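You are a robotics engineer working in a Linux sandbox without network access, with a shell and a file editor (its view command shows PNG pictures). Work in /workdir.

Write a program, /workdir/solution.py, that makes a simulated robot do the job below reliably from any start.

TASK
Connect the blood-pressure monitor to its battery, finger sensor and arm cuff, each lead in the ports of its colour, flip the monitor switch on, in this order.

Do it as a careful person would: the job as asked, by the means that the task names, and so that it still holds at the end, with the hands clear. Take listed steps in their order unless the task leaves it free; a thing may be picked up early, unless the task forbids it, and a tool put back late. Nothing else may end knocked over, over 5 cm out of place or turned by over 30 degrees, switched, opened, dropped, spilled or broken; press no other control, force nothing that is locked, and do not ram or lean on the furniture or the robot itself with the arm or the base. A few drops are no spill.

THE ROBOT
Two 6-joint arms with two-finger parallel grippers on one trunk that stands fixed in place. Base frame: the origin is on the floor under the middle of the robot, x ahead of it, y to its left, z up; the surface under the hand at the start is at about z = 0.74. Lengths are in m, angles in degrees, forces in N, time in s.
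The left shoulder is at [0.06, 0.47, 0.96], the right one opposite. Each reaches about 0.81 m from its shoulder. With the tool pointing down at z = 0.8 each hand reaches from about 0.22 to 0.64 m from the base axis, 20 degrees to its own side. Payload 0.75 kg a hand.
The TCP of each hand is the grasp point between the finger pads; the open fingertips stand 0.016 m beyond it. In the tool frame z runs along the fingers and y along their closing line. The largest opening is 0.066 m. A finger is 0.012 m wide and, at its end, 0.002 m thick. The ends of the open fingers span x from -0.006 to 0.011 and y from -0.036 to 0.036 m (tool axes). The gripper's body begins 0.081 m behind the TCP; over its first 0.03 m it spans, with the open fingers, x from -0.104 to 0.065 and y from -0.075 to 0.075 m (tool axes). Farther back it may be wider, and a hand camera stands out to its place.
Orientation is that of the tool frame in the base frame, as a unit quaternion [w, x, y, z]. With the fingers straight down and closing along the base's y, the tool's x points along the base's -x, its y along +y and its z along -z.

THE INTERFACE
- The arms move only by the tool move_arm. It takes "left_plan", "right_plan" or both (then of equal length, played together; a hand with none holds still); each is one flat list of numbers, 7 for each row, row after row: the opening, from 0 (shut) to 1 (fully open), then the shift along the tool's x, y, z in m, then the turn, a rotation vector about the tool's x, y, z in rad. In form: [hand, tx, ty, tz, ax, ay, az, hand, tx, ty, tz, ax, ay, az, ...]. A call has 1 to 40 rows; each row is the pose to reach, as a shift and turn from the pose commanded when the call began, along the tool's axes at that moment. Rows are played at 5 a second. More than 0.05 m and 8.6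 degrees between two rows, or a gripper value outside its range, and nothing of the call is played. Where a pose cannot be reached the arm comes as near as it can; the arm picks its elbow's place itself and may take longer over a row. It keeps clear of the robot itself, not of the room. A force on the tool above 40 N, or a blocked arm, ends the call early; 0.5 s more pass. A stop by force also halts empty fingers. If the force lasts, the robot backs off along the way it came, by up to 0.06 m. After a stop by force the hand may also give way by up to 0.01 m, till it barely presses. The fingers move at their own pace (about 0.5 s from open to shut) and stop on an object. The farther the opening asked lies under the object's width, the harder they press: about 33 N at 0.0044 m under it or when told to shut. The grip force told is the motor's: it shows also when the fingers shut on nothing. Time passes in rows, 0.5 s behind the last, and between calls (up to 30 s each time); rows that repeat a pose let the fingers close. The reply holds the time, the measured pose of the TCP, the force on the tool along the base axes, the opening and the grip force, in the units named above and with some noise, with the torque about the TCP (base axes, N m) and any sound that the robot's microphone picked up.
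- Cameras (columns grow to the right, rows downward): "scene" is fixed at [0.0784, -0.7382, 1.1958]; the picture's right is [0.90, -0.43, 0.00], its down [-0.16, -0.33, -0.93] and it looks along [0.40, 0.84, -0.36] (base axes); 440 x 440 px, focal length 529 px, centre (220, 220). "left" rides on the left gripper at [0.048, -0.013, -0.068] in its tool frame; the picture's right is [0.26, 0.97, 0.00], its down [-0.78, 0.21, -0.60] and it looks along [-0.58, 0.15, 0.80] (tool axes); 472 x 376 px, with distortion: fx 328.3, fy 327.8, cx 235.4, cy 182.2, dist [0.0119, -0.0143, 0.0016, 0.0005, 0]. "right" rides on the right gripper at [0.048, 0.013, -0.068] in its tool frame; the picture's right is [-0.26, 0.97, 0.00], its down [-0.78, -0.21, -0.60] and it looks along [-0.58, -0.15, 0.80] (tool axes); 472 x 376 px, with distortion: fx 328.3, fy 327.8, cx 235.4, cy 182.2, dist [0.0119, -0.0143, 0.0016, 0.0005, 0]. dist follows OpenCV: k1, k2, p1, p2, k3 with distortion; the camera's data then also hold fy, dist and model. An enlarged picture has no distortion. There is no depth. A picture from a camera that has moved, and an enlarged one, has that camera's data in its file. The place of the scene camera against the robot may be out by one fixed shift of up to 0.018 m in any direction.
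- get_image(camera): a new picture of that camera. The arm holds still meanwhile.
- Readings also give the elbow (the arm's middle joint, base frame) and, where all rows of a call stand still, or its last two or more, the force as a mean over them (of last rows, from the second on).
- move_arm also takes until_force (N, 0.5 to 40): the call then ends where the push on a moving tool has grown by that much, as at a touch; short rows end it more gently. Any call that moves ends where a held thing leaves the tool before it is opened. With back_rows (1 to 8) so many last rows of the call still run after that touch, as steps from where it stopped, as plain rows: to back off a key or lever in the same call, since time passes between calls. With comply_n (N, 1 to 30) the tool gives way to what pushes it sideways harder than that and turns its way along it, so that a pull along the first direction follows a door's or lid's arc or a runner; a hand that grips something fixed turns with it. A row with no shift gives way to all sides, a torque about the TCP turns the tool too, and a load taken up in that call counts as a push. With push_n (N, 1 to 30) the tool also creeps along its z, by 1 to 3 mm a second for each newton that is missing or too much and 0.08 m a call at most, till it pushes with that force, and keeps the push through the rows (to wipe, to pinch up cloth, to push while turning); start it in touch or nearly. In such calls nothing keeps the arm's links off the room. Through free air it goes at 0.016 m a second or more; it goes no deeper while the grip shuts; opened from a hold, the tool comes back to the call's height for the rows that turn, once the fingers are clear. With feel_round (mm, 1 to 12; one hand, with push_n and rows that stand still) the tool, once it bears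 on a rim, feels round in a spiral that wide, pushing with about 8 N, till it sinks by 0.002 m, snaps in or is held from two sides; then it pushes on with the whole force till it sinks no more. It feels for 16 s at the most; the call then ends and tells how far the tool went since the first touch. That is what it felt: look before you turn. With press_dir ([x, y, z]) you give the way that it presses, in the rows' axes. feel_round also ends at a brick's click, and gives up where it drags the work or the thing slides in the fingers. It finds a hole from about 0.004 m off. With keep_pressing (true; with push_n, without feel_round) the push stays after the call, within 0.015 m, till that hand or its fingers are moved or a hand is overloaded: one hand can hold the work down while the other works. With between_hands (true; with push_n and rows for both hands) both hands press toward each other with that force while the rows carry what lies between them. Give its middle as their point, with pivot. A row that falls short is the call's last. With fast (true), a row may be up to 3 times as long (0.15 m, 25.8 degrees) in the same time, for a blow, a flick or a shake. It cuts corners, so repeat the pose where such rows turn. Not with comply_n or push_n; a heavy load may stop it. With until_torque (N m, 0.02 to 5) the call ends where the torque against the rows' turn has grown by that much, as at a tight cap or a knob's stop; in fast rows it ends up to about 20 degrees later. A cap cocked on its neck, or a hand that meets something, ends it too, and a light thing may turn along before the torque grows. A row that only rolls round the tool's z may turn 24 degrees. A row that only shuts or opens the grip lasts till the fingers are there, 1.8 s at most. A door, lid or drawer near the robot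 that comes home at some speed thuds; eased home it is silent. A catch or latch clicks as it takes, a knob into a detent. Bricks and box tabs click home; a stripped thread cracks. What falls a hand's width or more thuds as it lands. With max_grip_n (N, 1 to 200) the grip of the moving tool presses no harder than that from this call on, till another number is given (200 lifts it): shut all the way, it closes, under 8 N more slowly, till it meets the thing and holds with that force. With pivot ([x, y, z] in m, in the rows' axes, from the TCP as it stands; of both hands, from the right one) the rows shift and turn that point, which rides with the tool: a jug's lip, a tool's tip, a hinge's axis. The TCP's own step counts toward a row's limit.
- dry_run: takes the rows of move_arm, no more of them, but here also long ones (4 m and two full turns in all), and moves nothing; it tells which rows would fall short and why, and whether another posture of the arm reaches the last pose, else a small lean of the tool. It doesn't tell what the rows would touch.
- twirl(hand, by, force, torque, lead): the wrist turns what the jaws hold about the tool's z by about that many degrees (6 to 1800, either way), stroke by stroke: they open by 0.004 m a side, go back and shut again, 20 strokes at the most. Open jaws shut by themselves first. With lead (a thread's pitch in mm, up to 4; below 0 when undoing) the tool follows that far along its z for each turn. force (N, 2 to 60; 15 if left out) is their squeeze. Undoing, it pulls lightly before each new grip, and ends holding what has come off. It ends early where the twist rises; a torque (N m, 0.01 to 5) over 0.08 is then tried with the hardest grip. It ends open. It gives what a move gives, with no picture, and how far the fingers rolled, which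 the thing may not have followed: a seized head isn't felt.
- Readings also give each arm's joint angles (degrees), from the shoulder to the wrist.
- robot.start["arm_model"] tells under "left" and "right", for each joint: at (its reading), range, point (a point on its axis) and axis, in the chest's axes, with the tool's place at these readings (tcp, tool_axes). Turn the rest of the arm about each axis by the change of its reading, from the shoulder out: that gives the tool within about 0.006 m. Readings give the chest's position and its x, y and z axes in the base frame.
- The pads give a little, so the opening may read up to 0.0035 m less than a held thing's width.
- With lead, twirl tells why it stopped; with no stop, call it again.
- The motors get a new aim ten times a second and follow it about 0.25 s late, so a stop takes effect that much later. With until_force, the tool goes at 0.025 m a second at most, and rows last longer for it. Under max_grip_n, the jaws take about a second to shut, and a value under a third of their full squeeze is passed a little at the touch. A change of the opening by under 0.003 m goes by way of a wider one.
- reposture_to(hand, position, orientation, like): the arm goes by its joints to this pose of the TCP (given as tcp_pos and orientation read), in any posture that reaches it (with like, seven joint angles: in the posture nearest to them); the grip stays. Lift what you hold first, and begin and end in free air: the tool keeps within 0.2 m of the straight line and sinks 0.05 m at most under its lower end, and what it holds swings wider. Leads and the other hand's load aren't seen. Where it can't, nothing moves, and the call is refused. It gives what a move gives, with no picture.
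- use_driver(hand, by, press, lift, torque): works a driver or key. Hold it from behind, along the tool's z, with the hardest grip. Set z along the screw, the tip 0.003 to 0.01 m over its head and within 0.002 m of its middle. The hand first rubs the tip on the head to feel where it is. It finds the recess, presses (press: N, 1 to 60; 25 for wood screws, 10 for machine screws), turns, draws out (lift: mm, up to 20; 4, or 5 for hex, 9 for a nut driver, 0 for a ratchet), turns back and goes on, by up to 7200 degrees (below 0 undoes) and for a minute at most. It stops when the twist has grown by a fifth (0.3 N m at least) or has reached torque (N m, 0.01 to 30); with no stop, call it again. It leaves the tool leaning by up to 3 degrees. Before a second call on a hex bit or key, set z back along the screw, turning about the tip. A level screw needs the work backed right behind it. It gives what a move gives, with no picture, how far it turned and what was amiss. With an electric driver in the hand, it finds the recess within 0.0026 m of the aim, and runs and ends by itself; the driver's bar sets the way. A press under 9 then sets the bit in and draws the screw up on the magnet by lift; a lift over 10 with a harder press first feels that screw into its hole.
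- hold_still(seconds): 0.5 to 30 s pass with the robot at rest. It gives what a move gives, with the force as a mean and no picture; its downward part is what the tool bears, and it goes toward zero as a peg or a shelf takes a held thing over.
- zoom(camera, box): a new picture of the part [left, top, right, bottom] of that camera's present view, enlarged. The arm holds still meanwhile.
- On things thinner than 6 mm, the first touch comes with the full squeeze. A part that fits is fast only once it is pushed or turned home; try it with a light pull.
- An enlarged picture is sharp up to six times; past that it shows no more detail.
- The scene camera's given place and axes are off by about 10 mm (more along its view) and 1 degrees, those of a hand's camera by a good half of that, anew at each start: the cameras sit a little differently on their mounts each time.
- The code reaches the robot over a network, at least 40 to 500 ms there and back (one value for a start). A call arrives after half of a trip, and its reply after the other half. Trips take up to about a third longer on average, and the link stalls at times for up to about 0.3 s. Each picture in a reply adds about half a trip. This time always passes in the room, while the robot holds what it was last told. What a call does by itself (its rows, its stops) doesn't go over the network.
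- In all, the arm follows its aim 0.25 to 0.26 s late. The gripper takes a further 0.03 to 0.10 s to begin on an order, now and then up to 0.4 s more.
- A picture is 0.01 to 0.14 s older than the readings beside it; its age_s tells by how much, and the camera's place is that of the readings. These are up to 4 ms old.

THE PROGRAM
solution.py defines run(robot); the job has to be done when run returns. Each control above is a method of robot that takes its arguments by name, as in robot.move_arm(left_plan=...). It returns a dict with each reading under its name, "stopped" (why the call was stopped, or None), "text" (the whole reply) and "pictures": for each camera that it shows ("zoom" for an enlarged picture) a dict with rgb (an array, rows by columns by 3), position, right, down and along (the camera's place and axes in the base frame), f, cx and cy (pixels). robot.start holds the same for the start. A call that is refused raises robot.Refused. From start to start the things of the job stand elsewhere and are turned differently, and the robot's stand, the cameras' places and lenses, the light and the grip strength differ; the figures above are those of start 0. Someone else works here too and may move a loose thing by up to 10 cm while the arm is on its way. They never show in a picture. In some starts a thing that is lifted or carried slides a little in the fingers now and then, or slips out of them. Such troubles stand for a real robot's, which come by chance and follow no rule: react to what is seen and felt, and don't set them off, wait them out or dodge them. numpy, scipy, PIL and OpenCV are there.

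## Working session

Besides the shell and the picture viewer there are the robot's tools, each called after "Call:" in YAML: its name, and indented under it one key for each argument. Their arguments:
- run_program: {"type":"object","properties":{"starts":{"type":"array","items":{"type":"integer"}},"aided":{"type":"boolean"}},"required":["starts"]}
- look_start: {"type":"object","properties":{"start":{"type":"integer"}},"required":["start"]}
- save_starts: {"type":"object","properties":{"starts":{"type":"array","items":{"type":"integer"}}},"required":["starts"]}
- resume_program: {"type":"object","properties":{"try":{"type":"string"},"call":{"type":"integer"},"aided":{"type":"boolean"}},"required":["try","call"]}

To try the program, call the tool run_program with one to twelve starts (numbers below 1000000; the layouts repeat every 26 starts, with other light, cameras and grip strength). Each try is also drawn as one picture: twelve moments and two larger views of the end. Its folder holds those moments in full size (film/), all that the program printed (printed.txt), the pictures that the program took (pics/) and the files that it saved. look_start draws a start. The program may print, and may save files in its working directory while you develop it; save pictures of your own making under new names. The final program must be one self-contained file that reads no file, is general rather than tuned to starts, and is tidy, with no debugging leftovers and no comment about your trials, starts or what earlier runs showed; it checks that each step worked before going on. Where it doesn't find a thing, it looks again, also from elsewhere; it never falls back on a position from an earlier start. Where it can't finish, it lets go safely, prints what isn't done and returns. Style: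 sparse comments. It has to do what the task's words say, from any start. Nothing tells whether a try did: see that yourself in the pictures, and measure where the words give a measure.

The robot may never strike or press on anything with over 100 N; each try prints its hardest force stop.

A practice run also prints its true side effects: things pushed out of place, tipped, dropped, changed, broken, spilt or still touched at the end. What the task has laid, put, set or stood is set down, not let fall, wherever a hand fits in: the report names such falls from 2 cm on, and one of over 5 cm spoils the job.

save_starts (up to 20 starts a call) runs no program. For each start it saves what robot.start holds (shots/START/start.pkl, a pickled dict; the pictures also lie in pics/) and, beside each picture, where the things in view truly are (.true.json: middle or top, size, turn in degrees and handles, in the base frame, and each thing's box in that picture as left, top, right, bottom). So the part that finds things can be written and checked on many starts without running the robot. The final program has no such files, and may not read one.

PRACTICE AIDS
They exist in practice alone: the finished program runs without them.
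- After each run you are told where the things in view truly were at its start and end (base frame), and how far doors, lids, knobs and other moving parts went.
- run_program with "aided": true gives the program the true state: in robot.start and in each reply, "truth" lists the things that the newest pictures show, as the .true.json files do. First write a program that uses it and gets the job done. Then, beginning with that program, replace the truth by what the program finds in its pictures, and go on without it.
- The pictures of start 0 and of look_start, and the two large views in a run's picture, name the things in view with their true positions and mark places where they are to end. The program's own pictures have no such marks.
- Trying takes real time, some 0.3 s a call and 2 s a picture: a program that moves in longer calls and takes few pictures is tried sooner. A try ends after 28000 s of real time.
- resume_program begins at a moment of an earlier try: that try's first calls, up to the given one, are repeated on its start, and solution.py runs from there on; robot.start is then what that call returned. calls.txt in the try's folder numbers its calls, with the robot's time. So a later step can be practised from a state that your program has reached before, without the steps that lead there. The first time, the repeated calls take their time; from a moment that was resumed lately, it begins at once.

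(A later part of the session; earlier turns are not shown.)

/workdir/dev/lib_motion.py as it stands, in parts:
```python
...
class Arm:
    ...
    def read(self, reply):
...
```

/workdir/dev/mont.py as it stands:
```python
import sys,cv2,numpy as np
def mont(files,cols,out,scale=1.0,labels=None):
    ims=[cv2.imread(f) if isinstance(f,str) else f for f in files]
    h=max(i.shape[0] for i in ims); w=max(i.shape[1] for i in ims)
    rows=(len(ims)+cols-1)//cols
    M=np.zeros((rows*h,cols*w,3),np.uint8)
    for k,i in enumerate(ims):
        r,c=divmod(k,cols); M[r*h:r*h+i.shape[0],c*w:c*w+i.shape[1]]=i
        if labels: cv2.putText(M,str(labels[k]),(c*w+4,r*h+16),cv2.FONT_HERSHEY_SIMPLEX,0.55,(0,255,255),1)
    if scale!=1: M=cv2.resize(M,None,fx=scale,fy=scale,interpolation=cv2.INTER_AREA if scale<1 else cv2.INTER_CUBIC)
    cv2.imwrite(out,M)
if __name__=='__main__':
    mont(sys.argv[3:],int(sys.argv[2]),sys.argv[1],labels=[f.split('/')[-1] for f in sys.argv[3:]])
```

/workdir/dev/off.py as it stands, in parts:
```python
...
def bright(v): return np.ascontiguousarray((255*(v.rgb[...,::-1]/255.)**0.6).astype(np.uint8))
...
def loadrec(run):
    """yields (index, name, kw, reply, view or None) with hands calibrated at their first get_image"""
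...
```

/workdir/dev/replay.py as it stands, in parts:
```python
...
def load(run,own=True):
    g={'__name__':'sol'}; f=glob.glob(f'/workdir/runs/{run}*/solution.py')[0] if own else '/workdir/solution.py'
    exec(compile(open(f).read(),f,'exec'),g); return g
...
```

View /workdir/dev/m.png

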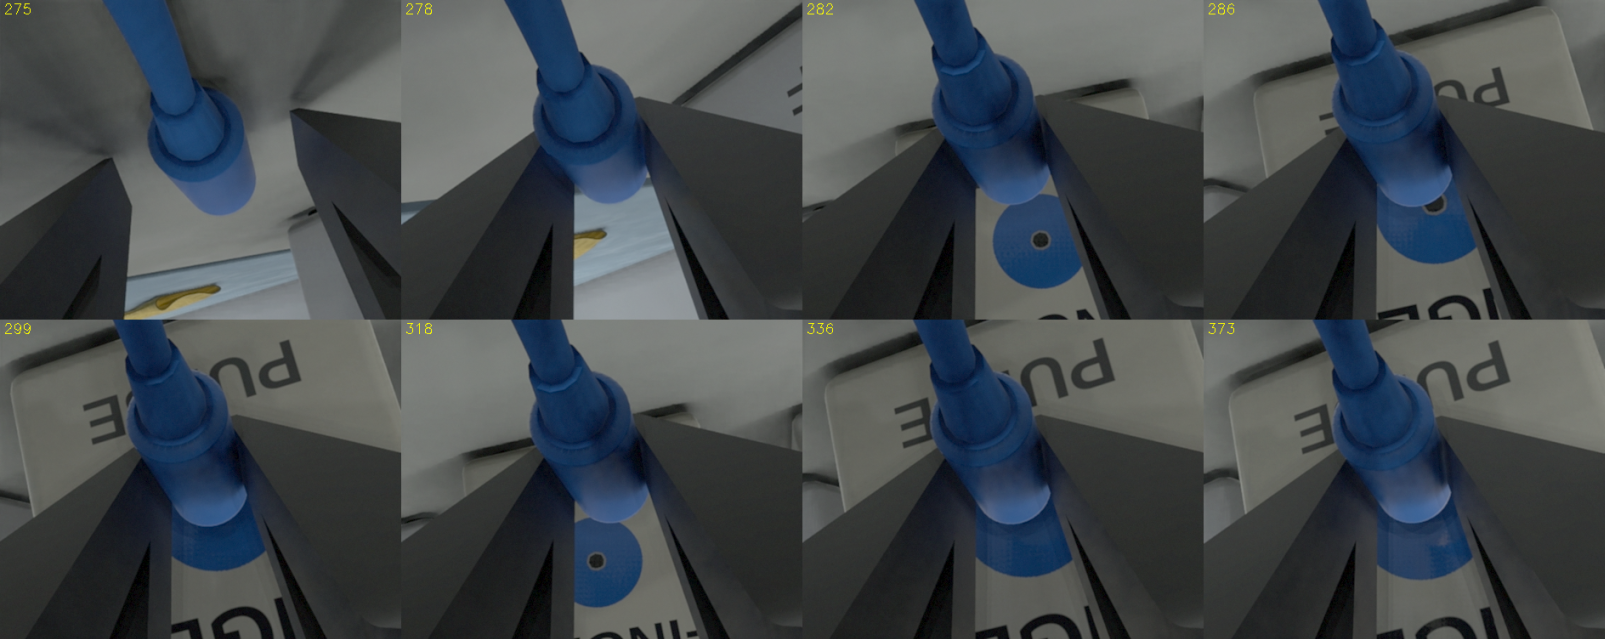

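```bash
cd /workdir/dev; cat > t6.py <<'E'
import sys,pickle,numpy as np
old=pickle.load(open(f'/workdir/runs/{sys.argv[1]}/rec.pkl','rb'))
for i in eval(sys.argv[2]):
    r=old['log'][i-1][2]
    print(i,[(t['name'],t['centre'],t.get('yaw'),{k:v for k,v in t.items() if k not in('name','centre','yaw','box','size')}) for t in r['truth'] if any(k in t['name'] for k in sys.argv[3].split(','))])
E
python3 t6.py 016_start0 "[286,291,296,299,331,336,368,373]" "blue plug,finger"; python3 -c "
import pickle
old=pickle.load(open('/workdir/runs/016_start0/rec.pkl','rb'))
print(old['log'][298][2]['truth']); print(old['log'][298][2]['text'])"
```

```text
286 [('blue plug', [0.523, -0.005, 0.785], -90.0, {'tilt': 90, 'foot_top_z': [0.777, 0.793]}), ('blue plug', [0.448, -0.095, 0.785], -104.0, {'tilt': 96, 'foot_top_z': [0.775, 0.795]}), ('finger sensor', [0.555, -0.122, 0.798], -105.0, {'tilt': 0, 'foot_top_z': [0.74, 0.857]})]
291 [('blue plug', [0.523, -0.005, 0.785], -90.0, {'tilt': 90, 'foot_top_z': [0.777, 0.793]}), ('blue plug', [0.459, -0.096, 0.785], -106.0, {'tilt': 96, 'foot_top_z': [0.775, 0.795]}), ('finger sensor', [0.555, -0.122, 0.798], -105.0, {'tilt': 0, 'foot_top_z': [0.74, 0.857]})]
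296 [('blue plug', [0.523, -0.005, 0.785], -90.0, {'tilt': 90, 'foot_top_z': [0.777, 0.793]}), ('blue plug', [0.465, -0.098, 0.786], -106.0, {'tilt': 97, 'foot_top_z': [0.775, 0.796]}), ('finger sensor', [0.555, -0.122, 0.798], -105.0, {'tilt': 0, 'foot_top_z': [0.74, 0.857]})]
299 [('blue plug', [0.523, -0.005, 0.785], -90.0, {'tilt': 90, 'foot_top_z': [0.777, 0.793]}), ('blue plug', [0.466, -0.098, 0.786], -106.0, {'tilt': 97, 'foot_top_z': [0.775, 0.796]}), ('finger sensor', [0.555, -0.122, 0.798], -105.0, {'tilt': 0, 'foot_top_z': [0.74, 0.857]})]
331 [('blue plug', [0.523, -0.005, 0.785], -90.0, {'tilt': 90, 'foot_top_z': [0.777, 0.793]}), ('blue plug', [0.469, -0.11, 0.783], -106.0, {'tilt': 95, 'foot_top_z': [0.773, 0.792]}), ('finger sensor', [0.56, -0.131, 0.798], -102.0, {'tilt': 0, 'foot_top_z': [0.74, 0.857]})]
336 [('blue plug', [0.523, -0.005, 0.785], -90.0, {'tilt': 90, 'foot_top_z': [0.777, 0.793]}), ('blue plug', [0.472, -0.111, 0.784], -107.0, {'tilt': 95, 'foot_top_z': [0.774, 0.793]}), ('finger sensor', [0.56, -0.131, 0.798], -102.0, {'tilt': 0, 'foot_top_z': [0.74, 0.857]})]
368 [('blue plug', [0.523, -0.005, 0.785], -90.0, {'tilt': 90, 'foot_top_z': [0.777, 0.793]}), ('blue plug', [0.476, -0.121, 0.784], -106.0, {'tilt': 90, 'foot_top_z': [0.777, 0.792]}), ('finger sensor', [0.566, -0.139, 0.798], -100.0, {'tilt': 0, 'foot_top_z': [0.74, 0.857]})]
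373 [('blue plug', [0.523, -0.005, 0.785], -90.0, {'tilt': 90, 'foot_top_z': [0.777, 0.793]}), ('blue plug', [0.479, -0.121, 0.785], -106.0, {'tilt': 91, 'foot_top_z': [0.777, 0.792]}), ('finger sensor', [0.566, -0.139, 0.798], -100.0, {'tilt': 0, 'foot_top_z': [0.74, 0.857]})]
[{'name': 'orange lead', 'centre': [0.28, 0.073, 0.744], 'corners': [[0.195, 0.033, 0.742], [0.363, 0.041, 0.747], [0.415, 0.103, 0.747], [0.226, 0.119, 0.742]], 'top_z': 0.748}, {'name': 'orange plug', 'centre': [0.447, 0.109, 0.748], 'size': [0.015, 0.015, 0.068], 'yaw': -80.0, 'tilt': 90, 'foot_top_z': [0.739, 0.756]}, {'name': 'orange plug', 'centre': [0.395, 0.044, 0.748], 'size': [0.015, 0.015, 0.068], 'yaw': -85.0, 'tilt': 90, 'foot_top_z': [0.74, 0.755]}, {'name': 'black lead', 'centre': [0.38, 0.187, 0.76], 'corners': [[0.316, 0.232, 0.745], [0.336, 0.119, 0.746], [0.498, 0.145, 0.784], [0.471, 0.268, 0.785]], 'top_z': 0.785}, {'name': 'black plug', 'centre': [0.492, 0.272, 0.785], 'size': [0.014, 0.014, 0.048], 'yaw': -78.0, 'tilt': 90, 'foot_top_z': [0.778, 0.792]}, {'name': 'black plug', 'centre': [0.52, 0.145, 0.785], 'size': [0.014, 0.014, 0.048], 'yaw': -90.0, 'tilt': 91, 'foot_top_z': [0.777, 0.792]}, {'name': 'blue lead', 'centre': [0.368, -0.02, 0.761], 'corners': [[0.291, -0.054, 0.745], [0.443, -0.092, 0.783], [0.499, -0.005, 0.785], [0.336, 0.047, 0.75]], 'top_z': 0.785}, {'name': 'blue plug', 'centre': [0.523, -0.005, 0.785], 'size': [0.013, 0.013, 0.052], 'yaw': -90.0, 'tilt': 90, 'foot_top_z': [0.777, 0.793]}, {'name': 'blue plug', 'centre': [0.466, -0.098, 0.786], 'size': [0.013, 0.013, 0.052], 'yaw': -106.0, 'tilt': 97, 'foot_top_z': [0.775, 0.796]}, {'name': 'monitor switch', 'centre': [0.57, -0.014, 0.915], 'moves': 'turns', 'axis': [1.0, 0.0, 0.0], 'pivot': [0.57, -0.015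, 0.912], 'now': -10.0, 'shut_open': [-10.0, 10.0]}, {'name': 'finger sensor', 'centre': [0.555, -0.122, 0.798], 'size': [0.08, 0.13, 0.117], 'yaw': -105.0, 'tilt': 0, 'foot_top_z': [0.74, 0.857]}, {'name': 'blood-pressure monitor', 'centre': [0.6, 0.07, 0.843], 'size': [0.24, 0.13, 0.207], 'yaw': -90.0, 'tilt': 0, 'foot_top_z': [0.74, 0.947]}, {'name': 'arm cuff', 'centre': [0.593, -0.279, 0.854], 'size': [0.16, 0.13, 0.229], 'yaw': -91.0, 'tilt': 0, 'foot_top_z': [0.74, 0.969]}, {'name': 'float dome', 'centre': [0.425, 0.46, 0.757], 'size': [0.032, 0.032, 0.034], 'yaw': 90.0, 'tilt': 0, 'foot_top_z': [0.74, 0.774]}, {'name': 'battery pack', 'centre': [0.571, 0.289, 0.808], 'size': [0.11, 0.13, 0.137], 'yaw': -79.0, 'tilt': 0, 'foot_top_z': [0.74, 0.877]}, {'name': 'control knob', 'centre': [0.335, 0.515, 0.749], 'size': [0.027, 0.027, 0.018], 'yaw': 90.0, 'tilt': 0, 'foot_top_z': [0.74, 0.758]}]
1.92 times; it has an f, cx and cy of its own
```

```bash
cd /workdir/dev; cat > ins.py <<'E'
"""per insertion attempt: true pose of plug against the port at the last look, and outcome"""
import sys,pickle,numpy as np,re,glob
HL={'black':.024,'blue':.026,'orange':.034}
DEV={'black':'battery pack','blue':'finger sensor','orange':'arm cuff'}
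OFF={'black':.075,'blue':-.075,'orange':0}
for run in [r.split('/')[-1] for a in sys.argv[1:] for r in sorted(glob.glob(f'/workdir/runs/{a}'))]:
    log=pickle.load(open(f'/workdir/runs/{run}/rec.pkl','rb'))['log']
    N=open(f'/workdir/runs/{run}/notes.txt').read().split('\n'); col=None; dev={}; last=None
    T={}
    for i,(n,kw,r) in enumerate(log):
        if not isinstance(r,str) and r['pictures']:
            for t in r['truth']:
                if 'plug' not in t['name']: dev[t['name']]=t
            T[i+1]=(kw['camera'] if 'camera' in kw else None,r,dict(dev))
    for k,l in enumerate(N):
        w=l.split()
        if len(w)<2: continue
        if w[1]=='==': col=w[2]
        if w[1]=='track': last=int(w[0]); lastk=k
        if w[1]=='lying': tl=[float(w[-1])]
        if w[1]=='held': tl.append(float(re.search(r'\] ([\d.-]+)',l)[1]))
        if (w[1]=='MISS' or 'snap' in l) and last:
            side,r,dev=T[last]; p=np.array(r[side+'_tcp_pos'])
            pl=min((t for t in r['truth'] if t['name']==col+' plug'),key=lambda t:np.linalg.norm(t['centre']-p))
            best=None
            for name,o in((DEV[col],0),('blood-pressure monitor',OFF[col])):
                d=dev[name]; y=np.radians(d['yaw']+90); a=np.array([np.cos(y),np.sin(y),0]); s=np.array([-a[1],a[0],0])
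                c=np.array(d['centre'])-.065*a+o*s; c[2]=.785
                y2,t2=np.radians(pl['yaw']+90),np.radians(pl['tilt']-90)
                tip=np.array(pl['centre'])+HL[col]*np.array([np.cos(y2),np.sin(y2),-np.sin(t2)])
                e=tip-c
                if best is None or np.linalg.norm(e)<best[0]: best=(np.linalg.norm(e),name[:6],e@a*1e3,e@s*1e3,e[2]*1e3,pl['yaw']-d['yaw'],pl['tilt']-90,(pl['centre'][2]-.785)*1e3)
            f=N[lastk+1].split('feed')[-1][:24]
            fmax=max([int(x.split()[2]) for x in N[lastk:k+1] if ' push ' in x] or [0])
            print(run[4:].ljust(8),'%3d'%last,side[0],col.ljust(6),'%s depth %5.1f side %4.1f up %4.1f dyaw %3d tilt %3d cz %2d'%best[1:],'| read',f.ljust(24),'MISS' if w[1]=='MISS' else 'ok  ','F',fmax,tl[0],tl[-1]); last=None
E
python3 ins.py "016_*"
```

```text
Traceback (most recent call last):
  File "/workdir/dev/ins.py", line 23, in <module>
    side,r,dev=T[last]; p=np.array(r[side+'_tcp_pos'])
                                   ~^^^^^^^^^^^^^^^^^
KeyError: 'left_tcp_pos'
```

```bash
cd /workdir/dev; sed -i "s/p=np.array(r\[side+'_tcp_pos'\])/pic=list(r['pictures'].values())[0]; p=np.array(pic['position'])+.08*np.array(pic['along'])/" ins.py; python3 ins.py "016_*"
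```

```text
start0   107 l black  blood- depth  -2.0 side -1.4 up  0.0 dyaw  -1 tilt   0 cz  0 | read  -1.1 [-0.  -0.5  0.1] 0 ok   F 11 44.7 44.1
start0   169 l black  batter depth  -3.0 side -1.5 up  1.0 dyaw   0 tilt   0 cz  1 | read  -0.8 [ 0.  -0.3  0.3] 0 ok   F 2 44.4 44.5
start0   233 r blue   blood- depth  -1.0 side -0.0 up  2.9 dyaw   0 tilt  -2 cz  2 | read  -0.8 [ 0.  -0.   0.6] 0 ok   F 14 44.4 42.5
start0   299 r blue   finger depth  -1.2 side -0.3 up -2.2 dyaw  -1 tilt   7 cz  1 | read  -1.3 [0.2 0.6 0.7] 0.0  MISS F 14 44.5 42.8
start0   336 r blue   finger depth   0.7 side -1.0 up -3.3 dyaw  -5 tilt   5 cz -1 | read  -1.1 [-0.  -0.1  0.5] 0 MISS F 11 44.5 39.8
start0   373 r blue   finger depth   2.1 side -0.1 up -0.5 dyaw  -6 tilt   1 cz  0 | read  -1.2 [0.3 1.  0.3] 0.3  MISS F 8 44.5 39.8
start0   441 r blue   finger depth  -1.2 side -0.8 up  0.5 dyaw   0 tilt  -1 cz  0 | read  -0.8 [-0.1 -0.4 -1. ] 0 MISS F 14 44.5 42.2
start0   465 r blue   finger depth -20.4 side 11.3 up  2.9 dyaw   5 tilt  -2 cz  2 | read 466 MISS blue            MISS F 0 44.5 42.2
start0   534 r blue   finger depth  -0.8 side -1.1 up  1.5 dyaw   0 tilt  -1 cz  1 | read  -1.0 [-0.1 -0.6 -0.2] 0 ok   F 8 45.2 43.4
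start0   602 l orange blood- depth  -1.0 side  0.0 up  3.2 dyaw   0 tilt  -2 cz  2 | read  -0.3 [-0.  -0.5  1.9] 0 ok   F 17 45.2 43.4
start11   52 l black  blood- depth  -0.0 side  0.4 up -1.8 dyaw   1 tilt   2 cz -1 | read  -0.5 [-0.   0.1 -0.5] 1 MISS F 8 44.7 44.8
start11   84 l black  blood- depth   1.0 side -0.6 up -1.4 dyaw   1 tilt   1 cz -1 | read  -0.5 [ 0.  -0.1 -0.3] 0 ok   F 5 44.7 44.8
start20   51 l black  blood- depth  -1.9 side  0.4 up  1.4 dyaw   0 tilt  -1 cz  1 | read  -1.3 [ 0.   0.3 -0.2] 0 ok   F 8 44.8 44.3
start20  136 l black  batter depth  -1.0 side  0.4 up -2.1 dyaw   1 tilt   5 cz  0 | read  -0.7 [ 0.   0.1 -0.5] 0 ok   F 8 44.8 47.6
start20  251 r blue   blood- depth  -0.7 side -1.3 up  0.5 dyaw   0 tilt  -1 cz  0 | read  -1.4 [-0.2 -1.  -0.4] 0 ok   F 11 44.2 43.0
start20  313 r blue   finger depth  -0.2 side -2.2 up  0.5 dyaw   0 tilt  -1 cz  0 | read  -0.5 [-0.1 -1.2 -0.4] 0 ok   F 11 44.9 44.8
start20  376 l orange blood- depth  -0.4 side  0.9 up  2.2 dyaw   1 tilt  -2 cz  1 | read  -1.2 [-0.  -0.1  1.4] 0 ok   F 20 45.5 43.4
start20  514 r orange arm cu depth  -1.0 side -2.0 up  1.6 dyaw   0 tilt  -1 cz  1 | read  -1.4 [-0.1 -0.8  0.8] 0 ok   F 11 46.0 45.5
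start23   51 l black  blood- depth  -1.6 side -2.1 up  1.0 dyaw   0 tilt   0 cz  1 | read  -1.3 [-0.1 -1.2  0.5] 0 ok   F 11 44.9 43.6
start23  113 l black  batter depth  -1.3 side -0.7 up -0.4 dyaw   0 tilt   1 cz  0 | read  -1.2 [ 0.   0.  -0.2] 0 ok   F 14 44.6 45.3
start23  239 r blue   blood- depth  -1.4 side -0.3 up  1.5 dyaw   0 tilt  -1 cz  1 | read  -1.1 [0.  0.7 0.4] 0.1  ok   F 11 45.2 43.2
start23  305 r blue   finger depth  -0.4 side -0.4 up  2.9 dyaw  -1 tilt  -2 cz  2 | read  -0.7 [-0.1 -0.9  0.7] 0 MISS F 14 44.4 43.1
start23  328 r blue   finger depth  -5.9 side  8.8 up  2.4 dyaw   7 tilt  -3 cz  1 | read 329 MISS blue            MISS F 0 44.4 43.1
start23  399 r blue   finger depth   1.1 side  0.0 up  1.5 dyaw  -1 tilt  -1 cz  1 | read  0.2 [-0.1 -0.6 -0.7] 0. MISS F 8 45.3 44.0
start23  436 r blue   finger depth  -2.1 side -0.6 up  0.0 dyaw   0 tilt   0 cz  0 | read  -1.5 [-0.1 -0.6 -0.6] 0 ok   F 8 45.3 44.0
start23  502 l orange blood- depth  -1.1 side  0.5 up  0.6 dyaw   0 tilt  -1 cz  0 | read  -1.2 [ 0.1  1.1 -0.2] 0 ok   F 14 44.2 44.1
start23  583 r orange arm cu depth  -2.0 side -1.2 up  1.0 dyaw   0 tilt   0 cz  1 | read  -1.4 [ 0.  -0.4 -0.1] 0 ok   F 11 44.6 44.5
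start3    89 l black  blood- depth  -2.0 side -0.2 up -2.1 dyaw   1 tilt   5 cz  0 | read  -0.8 [-0.1 -0.9 -0.4] 0 ok   F 5 45.5 48.3
start3   267 l black  batter depth  -3.0 side -0.2 up  0.4 dyaw   2 tilt  -1 cz  0 | read  -1.4 [-0.  -0.2 -0.6] 1 ok   F 11 44.9 43.9
start3   397 r blue   blood- depth   0.8 side -0.3 up -0.5 dyaw  -1 tilt  -1 cz -1 | read  -0.8 [-0.   0.4  0. ] 0 ok   F 11 45.7 45.7
start3   465 r blue   finger depth  -2.0 side  0.5 up  0.5 dyaw  -1 tilt  -1 cz  0 | read  -1.1 [-0.   0.2 -0.7] 0 ok   F 11 45.9 44.9
start3   559 l orange blood- depth  -0.1 side -0.8 up  0.6 dyaw  -1 tilt  -1 cz  0 | read  -1.2 [-0.2 -1.2 -0. ] 0 ok   F 11 45.3 45.0
start3   631 r orange arm cu depth  -1.2 side  0.0 up  1.6 dyaw   0 tilt  -1 cz  1 | read  -0.1 [-0. -0. -0.] 0.0  ok   F 8 42.8 43.4
start8    54 l black  batter depth  -2.9 side  1.7 up  1.4 dyaw   2 tilt  -1 cz  1 | read  -1.4 [-0.3  1.7 -0.1] 0 ok   F 14 44.7 45.5
start8   120 l black  blood- depth  -1.0 side  0.4 up -0.4 dyaw   1 tilt   1 cz  0 | read  -1.4 [0.  0.1 0.4] 0.0  ok   F 14 45.4 47.0
start8   211 r blue   blood- depth  -1.0 side  0.5 up -0.5 dyaw   1 tilt  -1 cz -1 | read  -0.3 [-0.1 -1.4 -1.2] 0 ok   F 17 45.3 43.6
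start8   305 r blue   finger depth  -2.0 side  1.0 up  0.9 dyaw   0 tilt  -2 cz  0 | read  -1.2 [ 0.   0.5 -0. ] 0 MISS F 8 45.3 41.0
start8   336 r blue   finger depth  -2.0 side  0.0 up  0.9 dyaw   0 tilt  -2 cz  0 | read  -0.6 [-0.1 -0.5 -1. ] 0 ok   F 11 45.3 41.0
start8   397 r orange arm cu depth  -1.5 side -0.1 up  0.0 dyaw   2 tilt   0 cz  0 | read  -1.1 [ 0.  -1.7 -0.8] 0 MISS F 20 44.8 44.4
start8   432 r orange arm cu depth -20.8 side  0.5 up  3.8 dyaw  -7 tilt   2 cz  5 | read  1.0 [ 0.  -3.5 -2.1] 0. MISS F 0 44.8 44.4
start8   448 r orange arm cu depth -11.1 side -2.4 up  3.8 dyaw  -8 tilt   2 cz  5 | read  -0.7 [ 0.  -3.3 -0.6] 0 MISS F 0 44.8 44.4
start8   535 r orange blood- depth  -2.6 side  2.0 up  2.2 dyaw   1 tilt  -2 cz  1 | read  -1.5 [ 0.1 -0.4  0.8] 0 MISS F 8 44.5 48.0
start8   568 r orange blood- depth  -2.6 side  2.0 up -0.8 dyaw   1 tilt   3 cz  1 | read  -0.7 [-0.1  0.5  0.2] 0 MISS F 20 44.5 48.0
start8   617 r orange blood- depth  -2.6 side  2.0 up  0.6 dyaw   1 tilt  -1 cz  0 | read  -0.8 [-0.1  0.4 -0.4] 0 ok   F 11 44.5 48.0
start8   691 r orange arm cu depth  -2.0 side  0.1 up  1.2 dyaw   0 tilt  -2 cz  0 | read  -0.5 [ 0.1 -1.2 -0.4] 0 ok   F 8 44.5 43.1
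```

```bash
cd /workdir/dev; sed -i 's/-np.sin(t2)\])/np.sin(t2)])/' ins.py; cat > sl.py <<'E'
"""true tilt of the held plug at each look, against the estimate"""
import sys,pickle,numpy as np,re,glob
for run in [r.split('/')[-1] for a in sys.argv[1:] for r in sorted(glob.glob(f'/workdir/runs/{a}'))]:
    log=pickle.load(open(f'/workdir/runs/{run}/rec.pkl','rb'))['log']; out=''; 
    for l in open(f'/workdir/runs/{run}/notes.txt').read().split('\n'):
        w=l.split()
        if len(w)<2: continue
        if w[1]=='==': col=w[2]
        if w[1]=='stow': col='orange'
        if w[1]=='MISS': out+=' MISS'
        if w[1] in('lying','drop'):
            r=log[int(w[0])-1][2]; pic=list(r['pictures'].values())[0]; p=np.array(pic['position'])+.08*np.array(pic['along'])
            pl=min((t for t in r['truth'] if t['name']==col+' plug'),key=lambda t:np.linalg.norm(t['centre']-p))
            out+=(f"\n{run[4:]} {w[0]} {col[:3]} {pl['tilt']-90}:" if w[1]=='lying' else f" {pl['tilt']-90}({w[2]})")
    print(out,end='')
E
python3 sl.py "016_*"
```

```text
start0 30 ora 0:
start0 53 ora 0:
start0 83 ora -1: -17(-0.6) -9(-0.8) -3(-0.8) -2(-0.8) -1(-0.8) -1(-0.8) 0(-0.8)
start0 147 bla 0: 0(0.6) -2(-1.2) -2(-0.6) -1(-0.2) -1(-0.8) 0(-0.8) 0(-0.6)
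start0 208 blu 0: 1(0.4) -5(0.4) -4(-0.0) -3(-0.6) -3(-0.2) -2(-0.0) -2(-0.0)
start0 275 blu 0: 1(0.2) 4(1.2) 4(1.2) 6(2.0) 6(2.0) 7(1.8) 7(2.2) MISS 4(1.6) 4(0.8) 4(0.4) 4(0.4) 5(0.4) 5(0.8) MISS 0(0.2) 0(1.0) 0(1.6) 0(1.0) 0(1.4) 1(1.0) MISS
start0 416 blu 0: 2(-0.2) -2(-0.0) -2(0.2) -1(-0.0) -1(0.6) -1(0.2) -1(0.6) MISS -2(0.4) MISS
start0 510 blu 0: 1(0.2) -2(-0.0) -1(0.4) -1(0.6) -1(0.6) -1(-0.0) -1(-0.0)
start0 580 ora 0: 0(-0.6) -4(0.4) -4(0.4) -3(0.4) -2(0.4) -2(0.4) -2(0.4)
start0 645 ora 0:
start0 668 ora 0:
start0 691 ora 0:
start0 714 ora 0:
start0 737 ora 0:
start0 759 ora 0:
start0 781 ora 0:
start0 803 ora 0:
start11 28 bla 0: 0(0.2) -1(0.6) -1(-0.0) 0(0.4) 1(-1.0) 1(-0.8) 2(-0.8) MISS -1(-0.6) -1(-0.6) 0(-0.6) 1(-0.6) 1(-0.6) 1(-0.4)
start11 147 bla 0: 0(-5.6)
start11 181 bla 0:
start20 28 bla 0: 0(0.2) -3(-0.6) -2(-0.2) -2(0.2) -1(-0.6) -1(-0.6) -1(-0.6)
start20 86 bla 0: 16(7.4)
start20 113 bla 0: 1(-1.2) 2(-0.4) 3(-0.0) 4(-0.4) 4(-0.4) 5(-0.2) 5(-0.2)
start20 171 ora 0:
start20 195 ora 0:
start20 228 blu 0: 1(0.6) -3(0.4) -2(-0.2) -1(0.6) -1(-0.2) -1(0.6) -1(0.4)
start20 288 blu 0: 0(-0.0) -4(0.4) -3(0.4) -2(0.4) -1(0.4) -1(0.4) -1(0.2)
start20 354 ora 0: 0(0.2) -5(0.2) -4(0.2) -3(0.2) -3(0.4) -2(0.2) -2(0.2)
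start20 490 ora 0: 0(-0.4) -4(0.4) -3(-0.2) -2(-0.0) -2(-0.2) -1(-0.0) -1(0.4)
start23 29 bla 0: 1(1.0) -2(0.2) -2(-0.0) -1(-0.4) -1(-0.6) 0(-0.0) 0(-0.0)
start23 91 bla 0: -1(0.6) -2(-0.4) -1(-0.2) 0(-0.8) 0(-0.8) 1(-0.2) 1(-0.4)
start23 177 ora 0:
start23 214 blu 0: 0(0.6) -3(-0.2) -2(-0.0) -2(-0.0) -1(-0.2) -1(-0.2) -1(-0.2)
start23 280 blu 0: 0(0.6) -3(0.2) -3(0.2) -2(0.4) -2(0.4) -2(0.6) -2(0.6) MISS -3(0.8) MISS
start23 374 blu 0: 0(-1.6) -2(-0.0) -2(-0.0) -2(-0.0) -2(-0.0) -1(-0.0) -1(-0.0) MISS -2(-0.0) -1(-0.0) -1(-0.0) 0(-0.0) 0(-0.0) 0(-0.0)
start23 479 ora 0: -1(-0.0) -3(-0.2) -2(-0.2) -2(-0.2) -1(-0.2) -1(-0.2) -1(-0.0)
start23 558 ora 0: 1(0.4) -2(0.2) -1(-0.0) -1(-0.0) 0(-0.0) 0(-0.2) 0(-0.4)
start3 37 bla 0: 1(-7.2)
start3 66 bla 0: 1(-0.8) 2(0.2) 3(0.6) 4(-1.0) 4(-0.4) 5(0.2) 5(-0.0)
start3 154 bla 0: 0(-2.4)
start3 189 bla 0:
start3 219 bla 0:
start3 241 bla 0: -1(-0.4) -3(0.6) -2(-1.0) -2(-0.0) -1(-0.8) -1(-0.8) -1(-0.8)
start3 301 ora 0:
start3 331 ora 0:
start3 373 blu 0: 0(0.2) -2(0.2) -2(0.4) -1(0.4) -1(0.2) -1(0.2) -1(0.2)
start3 439 blu 0: 0(-0.4) -4(-0.0) -3(-0.2) -2(-0.2) -2(-0.2) -2(-0.2) -1(0.4)
start3 502 ora 0:
start3 536 ora 0: -1(0.4) -3(-0.0) -2(0.4) -2(-0.2) -1(-0.0) -1(0.2) -1(0.2)
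start3 606 ora -4: -6(1.2) -4(0.2) -3(0.2) -2(0.2) -2(0.2) -1(0.2) -1(0.2)
start8 31 bla 0: 0(-1.6) -2(-1.4) -2(0.2) -1(-0.6) -1(-0.4) -1(-0.4) -1(-0.4)
start8 98 bla 0: -2(-0.6) -2(-0.6) -1(0.6) 0(-0.6) 0(-0.4) 1(-0.0) 1(-0.0)
start8 156 ora 0:
start8 185 blu 0: 1(-2.0) -3(0.6) -2(0.6) -2(-0.0) -1(-0.0) -1(-0.0) -1(-0.0)
start8 249 blu 0: 1(-2.2)
start8 282 blu 0: 3(0.2) -4(-0.2) -4(-0.2) -3(-0.2) -2(-0.2) -2(-0.2) -2(-0.2) MISS -4(-0.0) -4(-0.2) -3(-0.0) -2(-0.2) -2(-0.2) -2(-0.2)
start8 373 ora 0: -1(-0.2) -1(-0.4) -2(-0.6) -2(-0.4) -1(-0.4) -1(-0.4) 0(-0.4) MISS 1(0.4) 0(0.2) 1(0.2) 2(0.2) 2(-1.2) 2(-1.2) MISS 0(-0.4) 0(-0.0) 1(0.2) 2(0.2) 2(-0.0) 2(-1.0) MISS
start8 513 ora 0: -6(-0.4) -5(0.4) -4(-0.4) -3(-0.4) -2(-0.4) -2(-0.4) -2(-0.4) MISS -1(1.0) 1(1.0) 1(1.2) 2(1.6) 3(1.0) 3(1.0) MISS -3(1.0) -3(1.0) -2(1.0) -1(1.0) -1(0.8) -1(1.0)
start8 667 ora 0: -1(-1.0) -5(0.2) -4(0.2) -3(0.2) -2(0.2) -2(0.2) -2(0.2)
```

```bash
cd /workdir/dev; cat > v2.py <<'E'
from off import *
ims=[];lab=[]
for a in sys.argv[2:]:
    run,I=a.split(':'); Z={i:v for i,n,kw,r,v in loadrec(run) if v}
    for i in eval('['+I+']'):
        g=Z[i].rgb[...,::-1].astype(np.float32); g=np.log(g+8); lo,hi=np.percentile(g,[0.5,99.5])
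        ims.append(np.clip((g-lo)/(hi-lo)*255,0,255).astype(np.uint8)); lab.append(f'{run[9:]}:{i}')
mont(ims,int(sys.argv[1]),'m.png',0.9,labels=lab)
E
grep -e lying -e " drop" ../runs/016_start20/notes.txt | sed -n 8,20p | tr '\n' ';';  grep -e lying -e " drop" -e held ../runs/016_start3/notes.txt | sed -n 1,16p | tr '\n' ';'; python3 v2.py 4 016_start20:86,89,113,116,120,136 016_start3:37,40,66,69,72,89
```

```text
 51 drop -0.6 12.5; 86 lying [ 5.5 -0.  10.9] 44.8; 89 drop 7.4 13.1;113 lying [ 5.  0. 11.] 44.8;116 drop -1.2 13.0;118 drop -0.4 12.9;120 drop -0.0 12.9;122 drop -0.4 12.9;127 drop -0.4 12.9;132 drop -0.2 12.9;136 drop -0.2 12.9;171 lying [ 5.5 -0.  11.6] 44.9;195 lying [ 5.7 -0.  11.4] 44.5; 37 lying [24.4  0.  -8. ] 45.0; 40 drop -7.2 12.6; 66 lying [ 5.9  0.  11.4] 45.5; 69 drop -0.8 12.5; 69 held [ 5.4  0.3 11.2] 48.3 [78 68]; 71 drop 0.2 12.5; 73 drop 0.6 12.5; 75 drop -1.0 12.5; 80 drop -0.4 12.5; 84 drop 0.2 12.5; 89 drop -0.0 12.5;154 lying [10.4  0.  13.9] 57.8;157 drop -2.4 12.4;189 lying [33.1  0.  16.1] 41.5;219 lying [ 6.4 -0.  16. ] 30.5;241 lying [ 6.7  0.  10.6] 44.9;Traceback (most recent call last):
  File "/workdir/dev/v2.py", line 6, in <module>
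    g=Z[i].rgb[...,::-1].astype(np.float32); g=np.log(g+8); lo,hi=np.percentile(g,[0.5,99.5])
      ~^^^
KeyError: 72
```

```bash
cd /workdir/dev; python3 v2.py 4 016_start20:86,89,113,116,120,136 016_start3:37,40,66,69,73,89
```

```text
(no output)
```

View /workdir/dev/m.png

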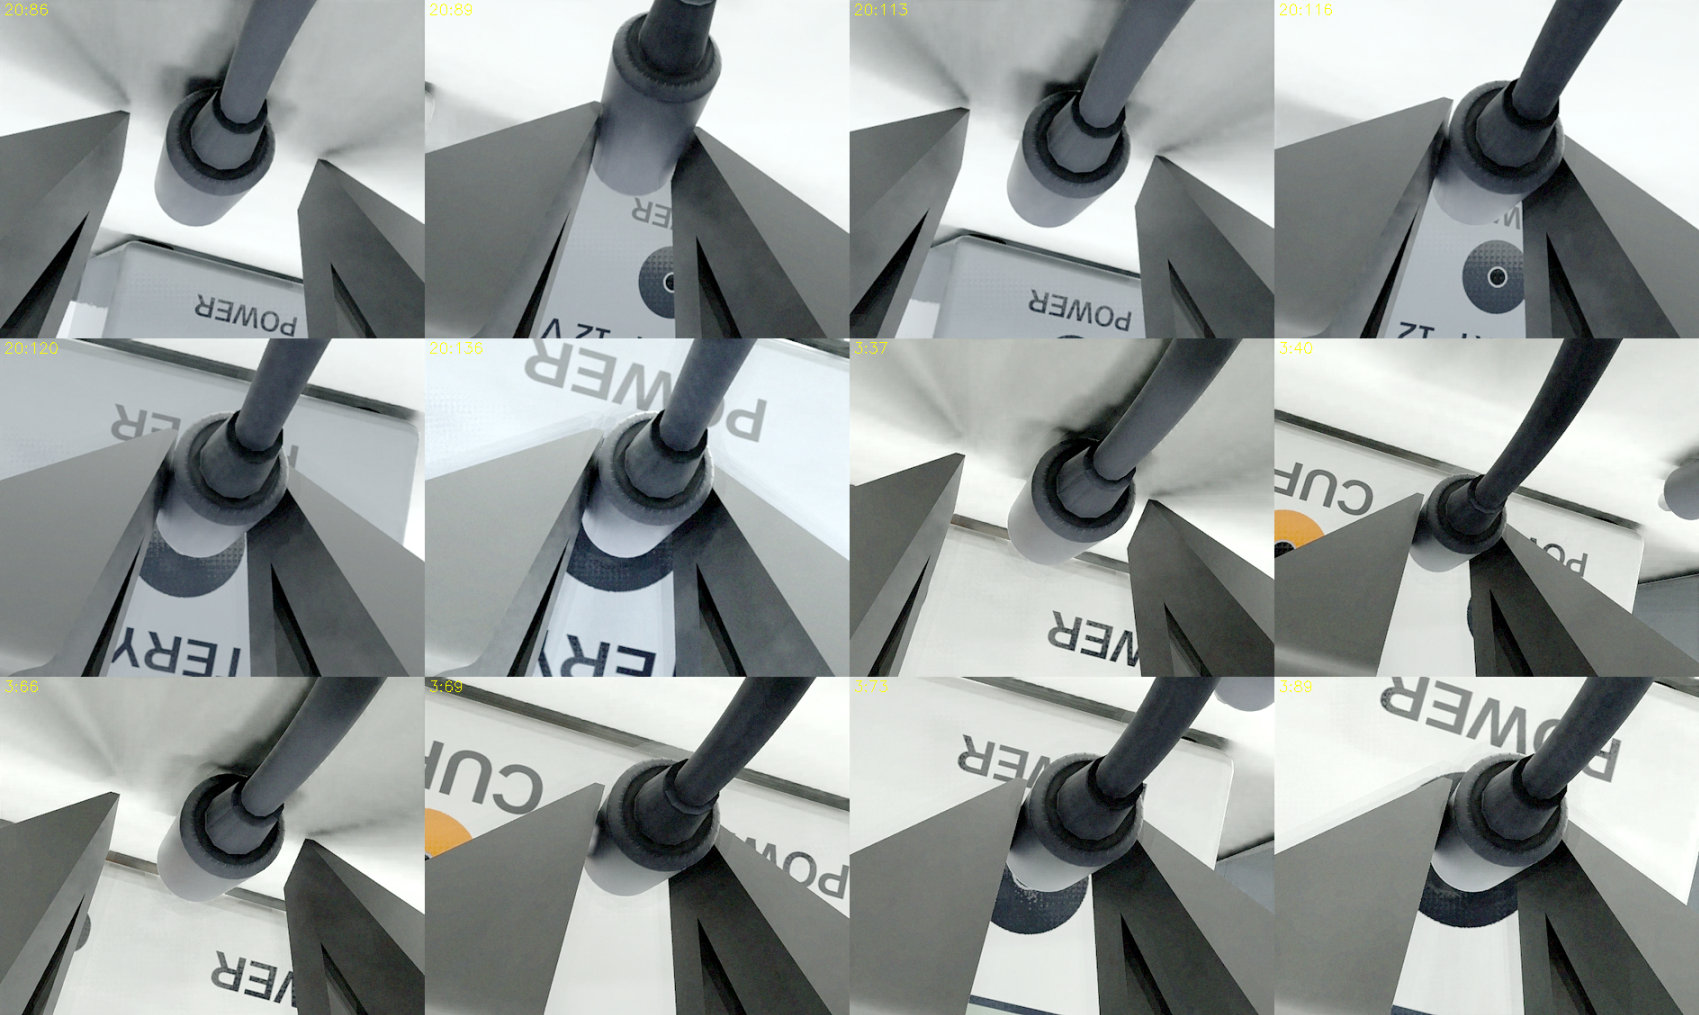

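```bash
cd /workdir; F='-e " drop " -e feed -e push -e " track " -e " aim " -e " held "'; eval grep -v $F runs/016_start0/notes.txt | awk '$1>=612 && $1<=700' | cut -c1-130; echo; eval grep -v $F runs/016_start20/notes.txt | awk '$1>=395 && $1<=492' | cut -c1-130; echo;  eval grep -v $F runs/016_start23/notes.txt | awk '$1>=125 && $1<=180 || $1>605' | cut -c1-130
```

```text
627 == orange
631 loose orange 0.06
633 loose orange 0.11
635 loose orange 0.01 ([436, 27, 747], -10)
635 move left [370.  20. 747.] 20
639 plugs ([435, 3, 747], -14)
640 plug [-13.4 -23.7  96.5] [-40.6  -3.   40.3] 0.79 [-3.3 11.6  4.8]
642 plug [13.6 -0.2 33.5] [-41.5  -0.2  39.5] 0.79 [-7.8 12.6  6.5]
645 plug [ 4.7  0.3 10.6] [-40.5  -0.5  40.5] 0.77 [-5.4  8.6  6.8]
645 lying [ 4.7  0.  10.6] 45.0
653 == orange
657 loose orange 0.02 ([382, -8, 747], -39)
657 move left [390.  60. 747.] 6
661 plugs ([375, -31, 743], -45)
662 plug [-11.  -18.1 102.6] [-39.9  -5.4  40.8] 0.95 [-5.3 10.7  5.6]
664 plug [12.3  2.2 31.5] [-40.5   0.2  40.6] 0.79 [-7.4 10.1  7.8]
668 plug [ 4.7  1.2 11.3] [-40.9  -0.2  40.1] 0.75 [  7.6 -12.6 -11.6]
668 lying [ 4.7  0.  11.3] 44.5
676 == orange
680 loose orange 0.06 ([417, 22, 747], -31)
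680 move left [370.  20. 747.] 20
684 plugs ([409, 0, 744], -35)
685 plug [ -9.3 -21.8 100.4] [-39.8  -3.5  41.1] 0.97 [-5.9 10.4  5.7]
687 plug [12.8  0.4 32.9] [-40.3  -0.   40.8] 0.83 [-7.6  9.2  7. ]
691 plug [ 5.6  0.4 10.2] [-40.8  -0.1  40.3] 0.75 [-6.3 10.4  8.6]
691 lying [ 5.6  0.  10.2] 44.7
699 == orange

401 == orange
405 loose orange 0.03 ([420, 28, 747], 48)
410 port [ 537.2 -314.   779.1] [56.7 -8.3 -1.7] 1.0
413 port [ 533.9 -302.3  778.4] [56.7 -7.8 -1.7] 1.0
415 plugs
417 plugs ([442, 28, 745], 45)
419 plugs
421 plugs
423 plugs ([409, 3, 742], 12)
423 FAILED orange plug not seen
423 == orange
427 loose orange 0.03 ([421, 28, 747], 48)
432 port [ 532.5 -306.8  776.4] [56.7 -7.9 -1.8] 1.0
434 plugs ([441, 24, 737], 45)
435 plug [ -8.  -18.1 102.1] [-40.2  -3.2  40.7] 0.93 [-6.7 -7.7  6.9]
437 plug [ -4.8 -13.6  43.3] [-40.6  -7.3  39.7] 0.81 [-6.7 -7.5  8.8]
441 plug [  4.6 -11.1  20.7] [-54.7   8.7  14.5] 0.12 [ 0.2 -1.4 11.3]
441 FAILED orange plug not clear
441 == orange
446 loose orange 0.03 ([477, 29, 747], 28)
451 port [ 533.3 -307.6  777.2] [56.7 -7.9 -1.7] 1.0
453 plugs ([487, 22, 738], 23)
454 plug [-11.4  -9.1  97.9] [-39.7  -3.8  41.1] 0.98 [ -6.9 -10.8   6.5]
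456 plug [-10.8   7.   40.4] [-40.9   2.5  40. ] 0.9 [-11.6 -14.    9.1]
460 plug [ 25.5   1.2 -10.4] [-39.9   9.3  40. ] 0.47 [-14.  -14.   12.2]
463 plug [-15.9   9.4  34.8] [-44.4  -9.3  35.1] 0.62 [ -7.5 -12.9   7.2]
467 plug [ 9.3 -1.3 14.6] [-42.4  -7.7  37.7] 0.0 [ 6.6 13.   0.1]
467 FAILED orange plug not clear
467 == orange
468 FAILED orange stopped on the way
468 == orange
473 loose orange 0.03 ([488, 26, 747], 18)
478 port [ 533.2 -306.6  776.8] [56.7 -7.9 -1.8] 1.0
480 plugs ([492, 19, 737], 13)
481 plug [ -1.5  -8.1 100.7] [-39.1  -3.8  41.8] 0.98 [ -5.6 -13.6   4.3]
483 plug [ 7.3  5.6 28.5] [-39.6   0.6  41.4] 0.88 [-11.  -15.4   6.8]
487 plug [ 5.7  3.1 10.8] [-39.9  -1.6  41.1] 0.93 [ 9.5 10.3 -1.9]
490 plug [ 5.6  0.2 11.4] [-39.8  -1.2  41.2] 0.89 [12.3 16.5 -9.2]
490 lying [ 5.6  0.  11.4] 46.0

137 loose orange -0.09 ([456, -63, 747], -12) ([443, -123, 747], -13)
137 stow 0.059
137 move right [390.   93.6 747. ] 20
141 plugs ([440, -102, 747], -12) ([446, -39, 747], -7)
142 plug [ 4.5 18.2 75.2] [-6.9  1.1 56.9] 0.43 [ -5.1 -12.9   3.6]
144 plug [ 28.5   1.9 -14.2] [ 6.3  8.2 56.4] 0.12 [ -8.7 -14.1   6.5]
144 FAILED stow plug not clear
148 loose orange -0.09 ([455, -62, 747], -11) ([443, -123, 747], -12)
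148 stow 0.058
148 move right [390.   93.2 747. ] 20
152 plugs ([439, -101, 748], -11) ([444, -39, 749], -6)
153 plug [-2.2 22.9 83.4] [ 6.   2.7 56.9] 0.26 [ -5.1 -13.7   4.7]
153 FAILED stow plug not clear
157 loose orange -0.09 ([455, -62, 747], -12) ([442, -123, 747], -12)
157 stow 0.058
157 move right [390.   93.2 747. ] 20
161 plugs ([443, -102, 747], -17) ([446, -39, 748], -6)
162 plug [ 1.8 20.4 78.8] [-5.   2.3 57. ] 0.23 [ -4.7 -12.9   5.1]
162 FAILED stow plug not clear
166 loose orange -0.09 ([455, -62, 747], -12) ([443, -123, 747], -13)
166 stow 0.058
166 move right [390.   93.3 747. ] 20
170 plugs ([440, -102, 747], -12) ([450, -40, 752], -9)
171 plug [-7.1 21.9 85.8] [-38.8   2.   42.1] 0.93 [ -4.9 -13.    3.9]
173 plug [18.   2.  33.2] [-42.2   0.2  38.7] 0.98 [ -8.2 -13.9   6.2]
177 plug [ 5.5 -0.4  9.9] [-40.6   0.4  40.4] 0.77 [ 8.3 16.9 -7.9]
177 lying [ 5.5 -0.   9.9] 44.9
616 rocker None
618 rocker None
620 rocker None
620 FAILED switch switch not clear
625 rocker None
627 rocker None
629 rocker None
629 FAILED switch switch not clear
634 rocker None
636 rocker None
638 rocker None
638 FAILED switch switch not clear
643 rocker None
645 rocker None
647 rocker None
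647 FAILED switch switch not clear
```

```bash
cd /workdir; F='-e " drop " -e feed -e " track " -e " aim " -e " held "'; eval grep -v $F runs/016_start8/notes.txt | awk '$1>=352 && $1<=520' | cut -c1-130; echo; eval grep -v $F runs/016_start3/notes.txt | awk '$1>=282 && $1<=340' | cut -c1-130
```

```text
354 == orange
359 loose orange 0.09 ([370, 119, 747], 23) ([422, 57, 747], 8)
364 port [ 510.6 -291.4  780.8] [57.3  0.7 -1. ] 1.0
366 plugs ([365, 94, 746], 20) ([413, 29, 738], 4)
367 plug [  0.6 -23.1  90.8] [-39.9  -3.7  41. ] 0.9 [ -4.5 -16.    4.2]
369 plug [ 7.9  2.1 30.1] [-39.7   0.3  41.3] 0.95 [ -7.  -15.3   7.4]
373 plug [ 4.9 -1.2 12.1] [-40.7  -0.1  40.4] 0.78 [-4.2 -7.6  7.5]
373 lying [ 4.9 -0.  12.1] 44.8
402   push 2 6.7 [ 0.  -0.7 -0.2] [-10.8   7.4   5. ]  
403   push 2 9.3 [-0.  -0.6 -1.1] [-11.3   7.9   4.1]  
404   push 2 10.2 [-0.1 -0.9 -3.8] [-16.4   6.2   6.8]  
405   push 5 11.0 [-0.1 -0.8 -6.2] [-16.4   7.2   9.5]  
406   push 8 11.5 [-0.1 -1.  -7.5] [-21.1   6.6  11.2]  
407   push 11 11.8 [-0.1 -1.1 -8.7] [-24.7   5.7  12.9]  
408   push 14 13.0 [-0.2 -1.1 -9.8] [-28.4   6.7  10. ]  
409   push 14 13.7 [ -0.2  -1.2 -10.5] [-31.3   6.8  12.6]  
410   push 17 16.6 [ -0.1  -2.5 -10. ] [-27.9   6.7  10.2]  
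411   push 17 23.2 [-0.1 -4.8 -9.1] [-18.9   8.    5. ]  
412   push 17 27.7 [-0.1 -5.8 -8.4] [-23.1   7.7   6.4]  
413   push 17 32.3 [-0.  -7.  -8.1] [-23.9   7.9   6. ]  
414   push 17 33.1 [-0.1 -6.8 -9.4] [-33.5   7.7  10. ]  
415   push 20 35.1 [ -0.1  -7.4 -10.5] [-26.7   7.   10.6]  
416   push 20 40.0 [-0.1 -7.5 -9.7] [-27.4   5.6   8.5]  
417 MISS orange
433 MISS orange
449 MISS orange
458 FAILED orange plug would not go home
458 == orange
463 loose orange 0.12 ([347, 47, 747], 37)
465 loose orange 0.17 ([344, 45, 747], 32)
467 loose orange 0.07 ([350, 48, 747], 40) ([359, -97, 747], 15)
472 port [521.3   5.8 788.8] [56.9  6.7  0.6] 0.72
475 port [529.6   5.9 791. ] [56.8  7.3  1.5] 1.0
477 plugs ([363, 1, 744], 40)
477 FAILED orange pose out of reach
477 == orange
481 loose orange -0.1 ([338, 18, 747], 38) ([338, -128, 747], 13)
486 port [518.3  31.  783.4] [56.7  7.9 -1. ] 1.0
488 plugs ([351, 22, 741], 39)
489 plug [-20.1   4.6  99.9] [-41.    2.3  39.9] 0.98 [  3.8  12.  -10. ]
491 plug [ 3.8 13.8 26.1] [-41.    1.4  40. ] 0.95 [-5.5 -8.5  8. ]
495 plug [ 10.2 -10.2  10.8] [-26.7 -17.2  47.7] 0.0 [ -5.  -13.9  11.4]
495 FAILED orange plug not clear
495 == orange
499 loose orange -0.13 ([347, -15, 747], 29) ([341, -143, 747], 7)
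504 port [516.9  30.5 780.7] [56.7  8.  -1. ] 1.0
506 plugs ([360, -12, 739], 30)
507 plug [-20.2   3.6 102.3] [-40.9   1.7  40.1] 0.98 [ 2.9 11.3 -9.8]
509 plug [ 5.8  8.1 28.1] [-40.8   1.2  40.3] 0.98 [-6.2 -8.3  7. ]
513 plug [ 6.   0.4 11.5] [-40.8   1.   40.2] 0.89 [-0.6 -3.2  6.8]
513 lying [ 6.   0.  11.5] 44.5

289 loose orange -0.09 ([469, -56, 747], 3) ([469, -119, 747], 4)
289 stow 0.06
289 move right [410.  85. 747.] 20
293 plugs ([467, -74, 738], 8) ([465, -11, 739], 5)
295 plugs ([468, -11, 739], 5) ([471, -74, 738], 9)
296 plug [ -5.6   1.1 100.6] [-40.5   0.6  40.6] 0.98 [ -4.3 -15.1   4.8]
298 plug [10.  -4.4 34.1] [-40.8   0.2  40.3] 0.98 [ -9.3 -14.9   6.1]
301 plug [ 5.  -1.7 10.6] [-41.2  -0.1  39.9] 0.79 [ -8.8 -14.2   8. ]
301 lying [ 5.  -0.  10.6] 44.1
311 FAILED stow pose out of reach
315 loose orange -0.09 ([466, -52, 747], 3) ([470, -119, 747], 5)
315 stow 0.06
315 move right [410.  85. 747.] 20
319 plugs ([469, -73, 738], 7) ([464, -7, 738], 5)
321 plugs ([467, -8, 739], 5) ([475, -75, 737], 8)
322 plug [-5.8 -2.6 98.7] [-40.4  -0.4  40.6] 0.95 [ -5.2 -14.9   4.1]
324 plug [ 8.9 -3.9 31.6] [-41.    0.2  40. ] 0.95 [ -9.9 -13.5   6.3]
328 plug [ 5.7 -1.5  9.9] [-40.8   0.5  40.2] 0.78 [ -7.1 -17.3   9.3]
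331 plug [ 4.9  0.5 10.8] [-40.8   0.8  40.2] 0.82 [10.  15.5 -9.7]
331 lying [ 4.9  0.  10.8] 44.6
```

```bash
cd /workdir/dev; cat > v3.py <<'E'
from off import *
ims=[];lab=[]
for a in sys.argv[3:]:
    run,I=a.split(':'); Z={i:v for i,n,kw,r,v in loadrec(run) if v}
    for i in eval('['+I+']'): ims.append(bright(Z[i])); lab.append(f'{run[9:]}:{i}')
mont(ims,int(sys.argv[1]),'m.png',float(sys.argv[2]),labels=lab)
E
python3 v3.py 5 0.7 016_start0:631,635,657,680 016_start20:405,415,434,437,441,456 016_start23:141,142,616,618 016_start8:359,366,376,380,382,463
```

```text
(no output)
```

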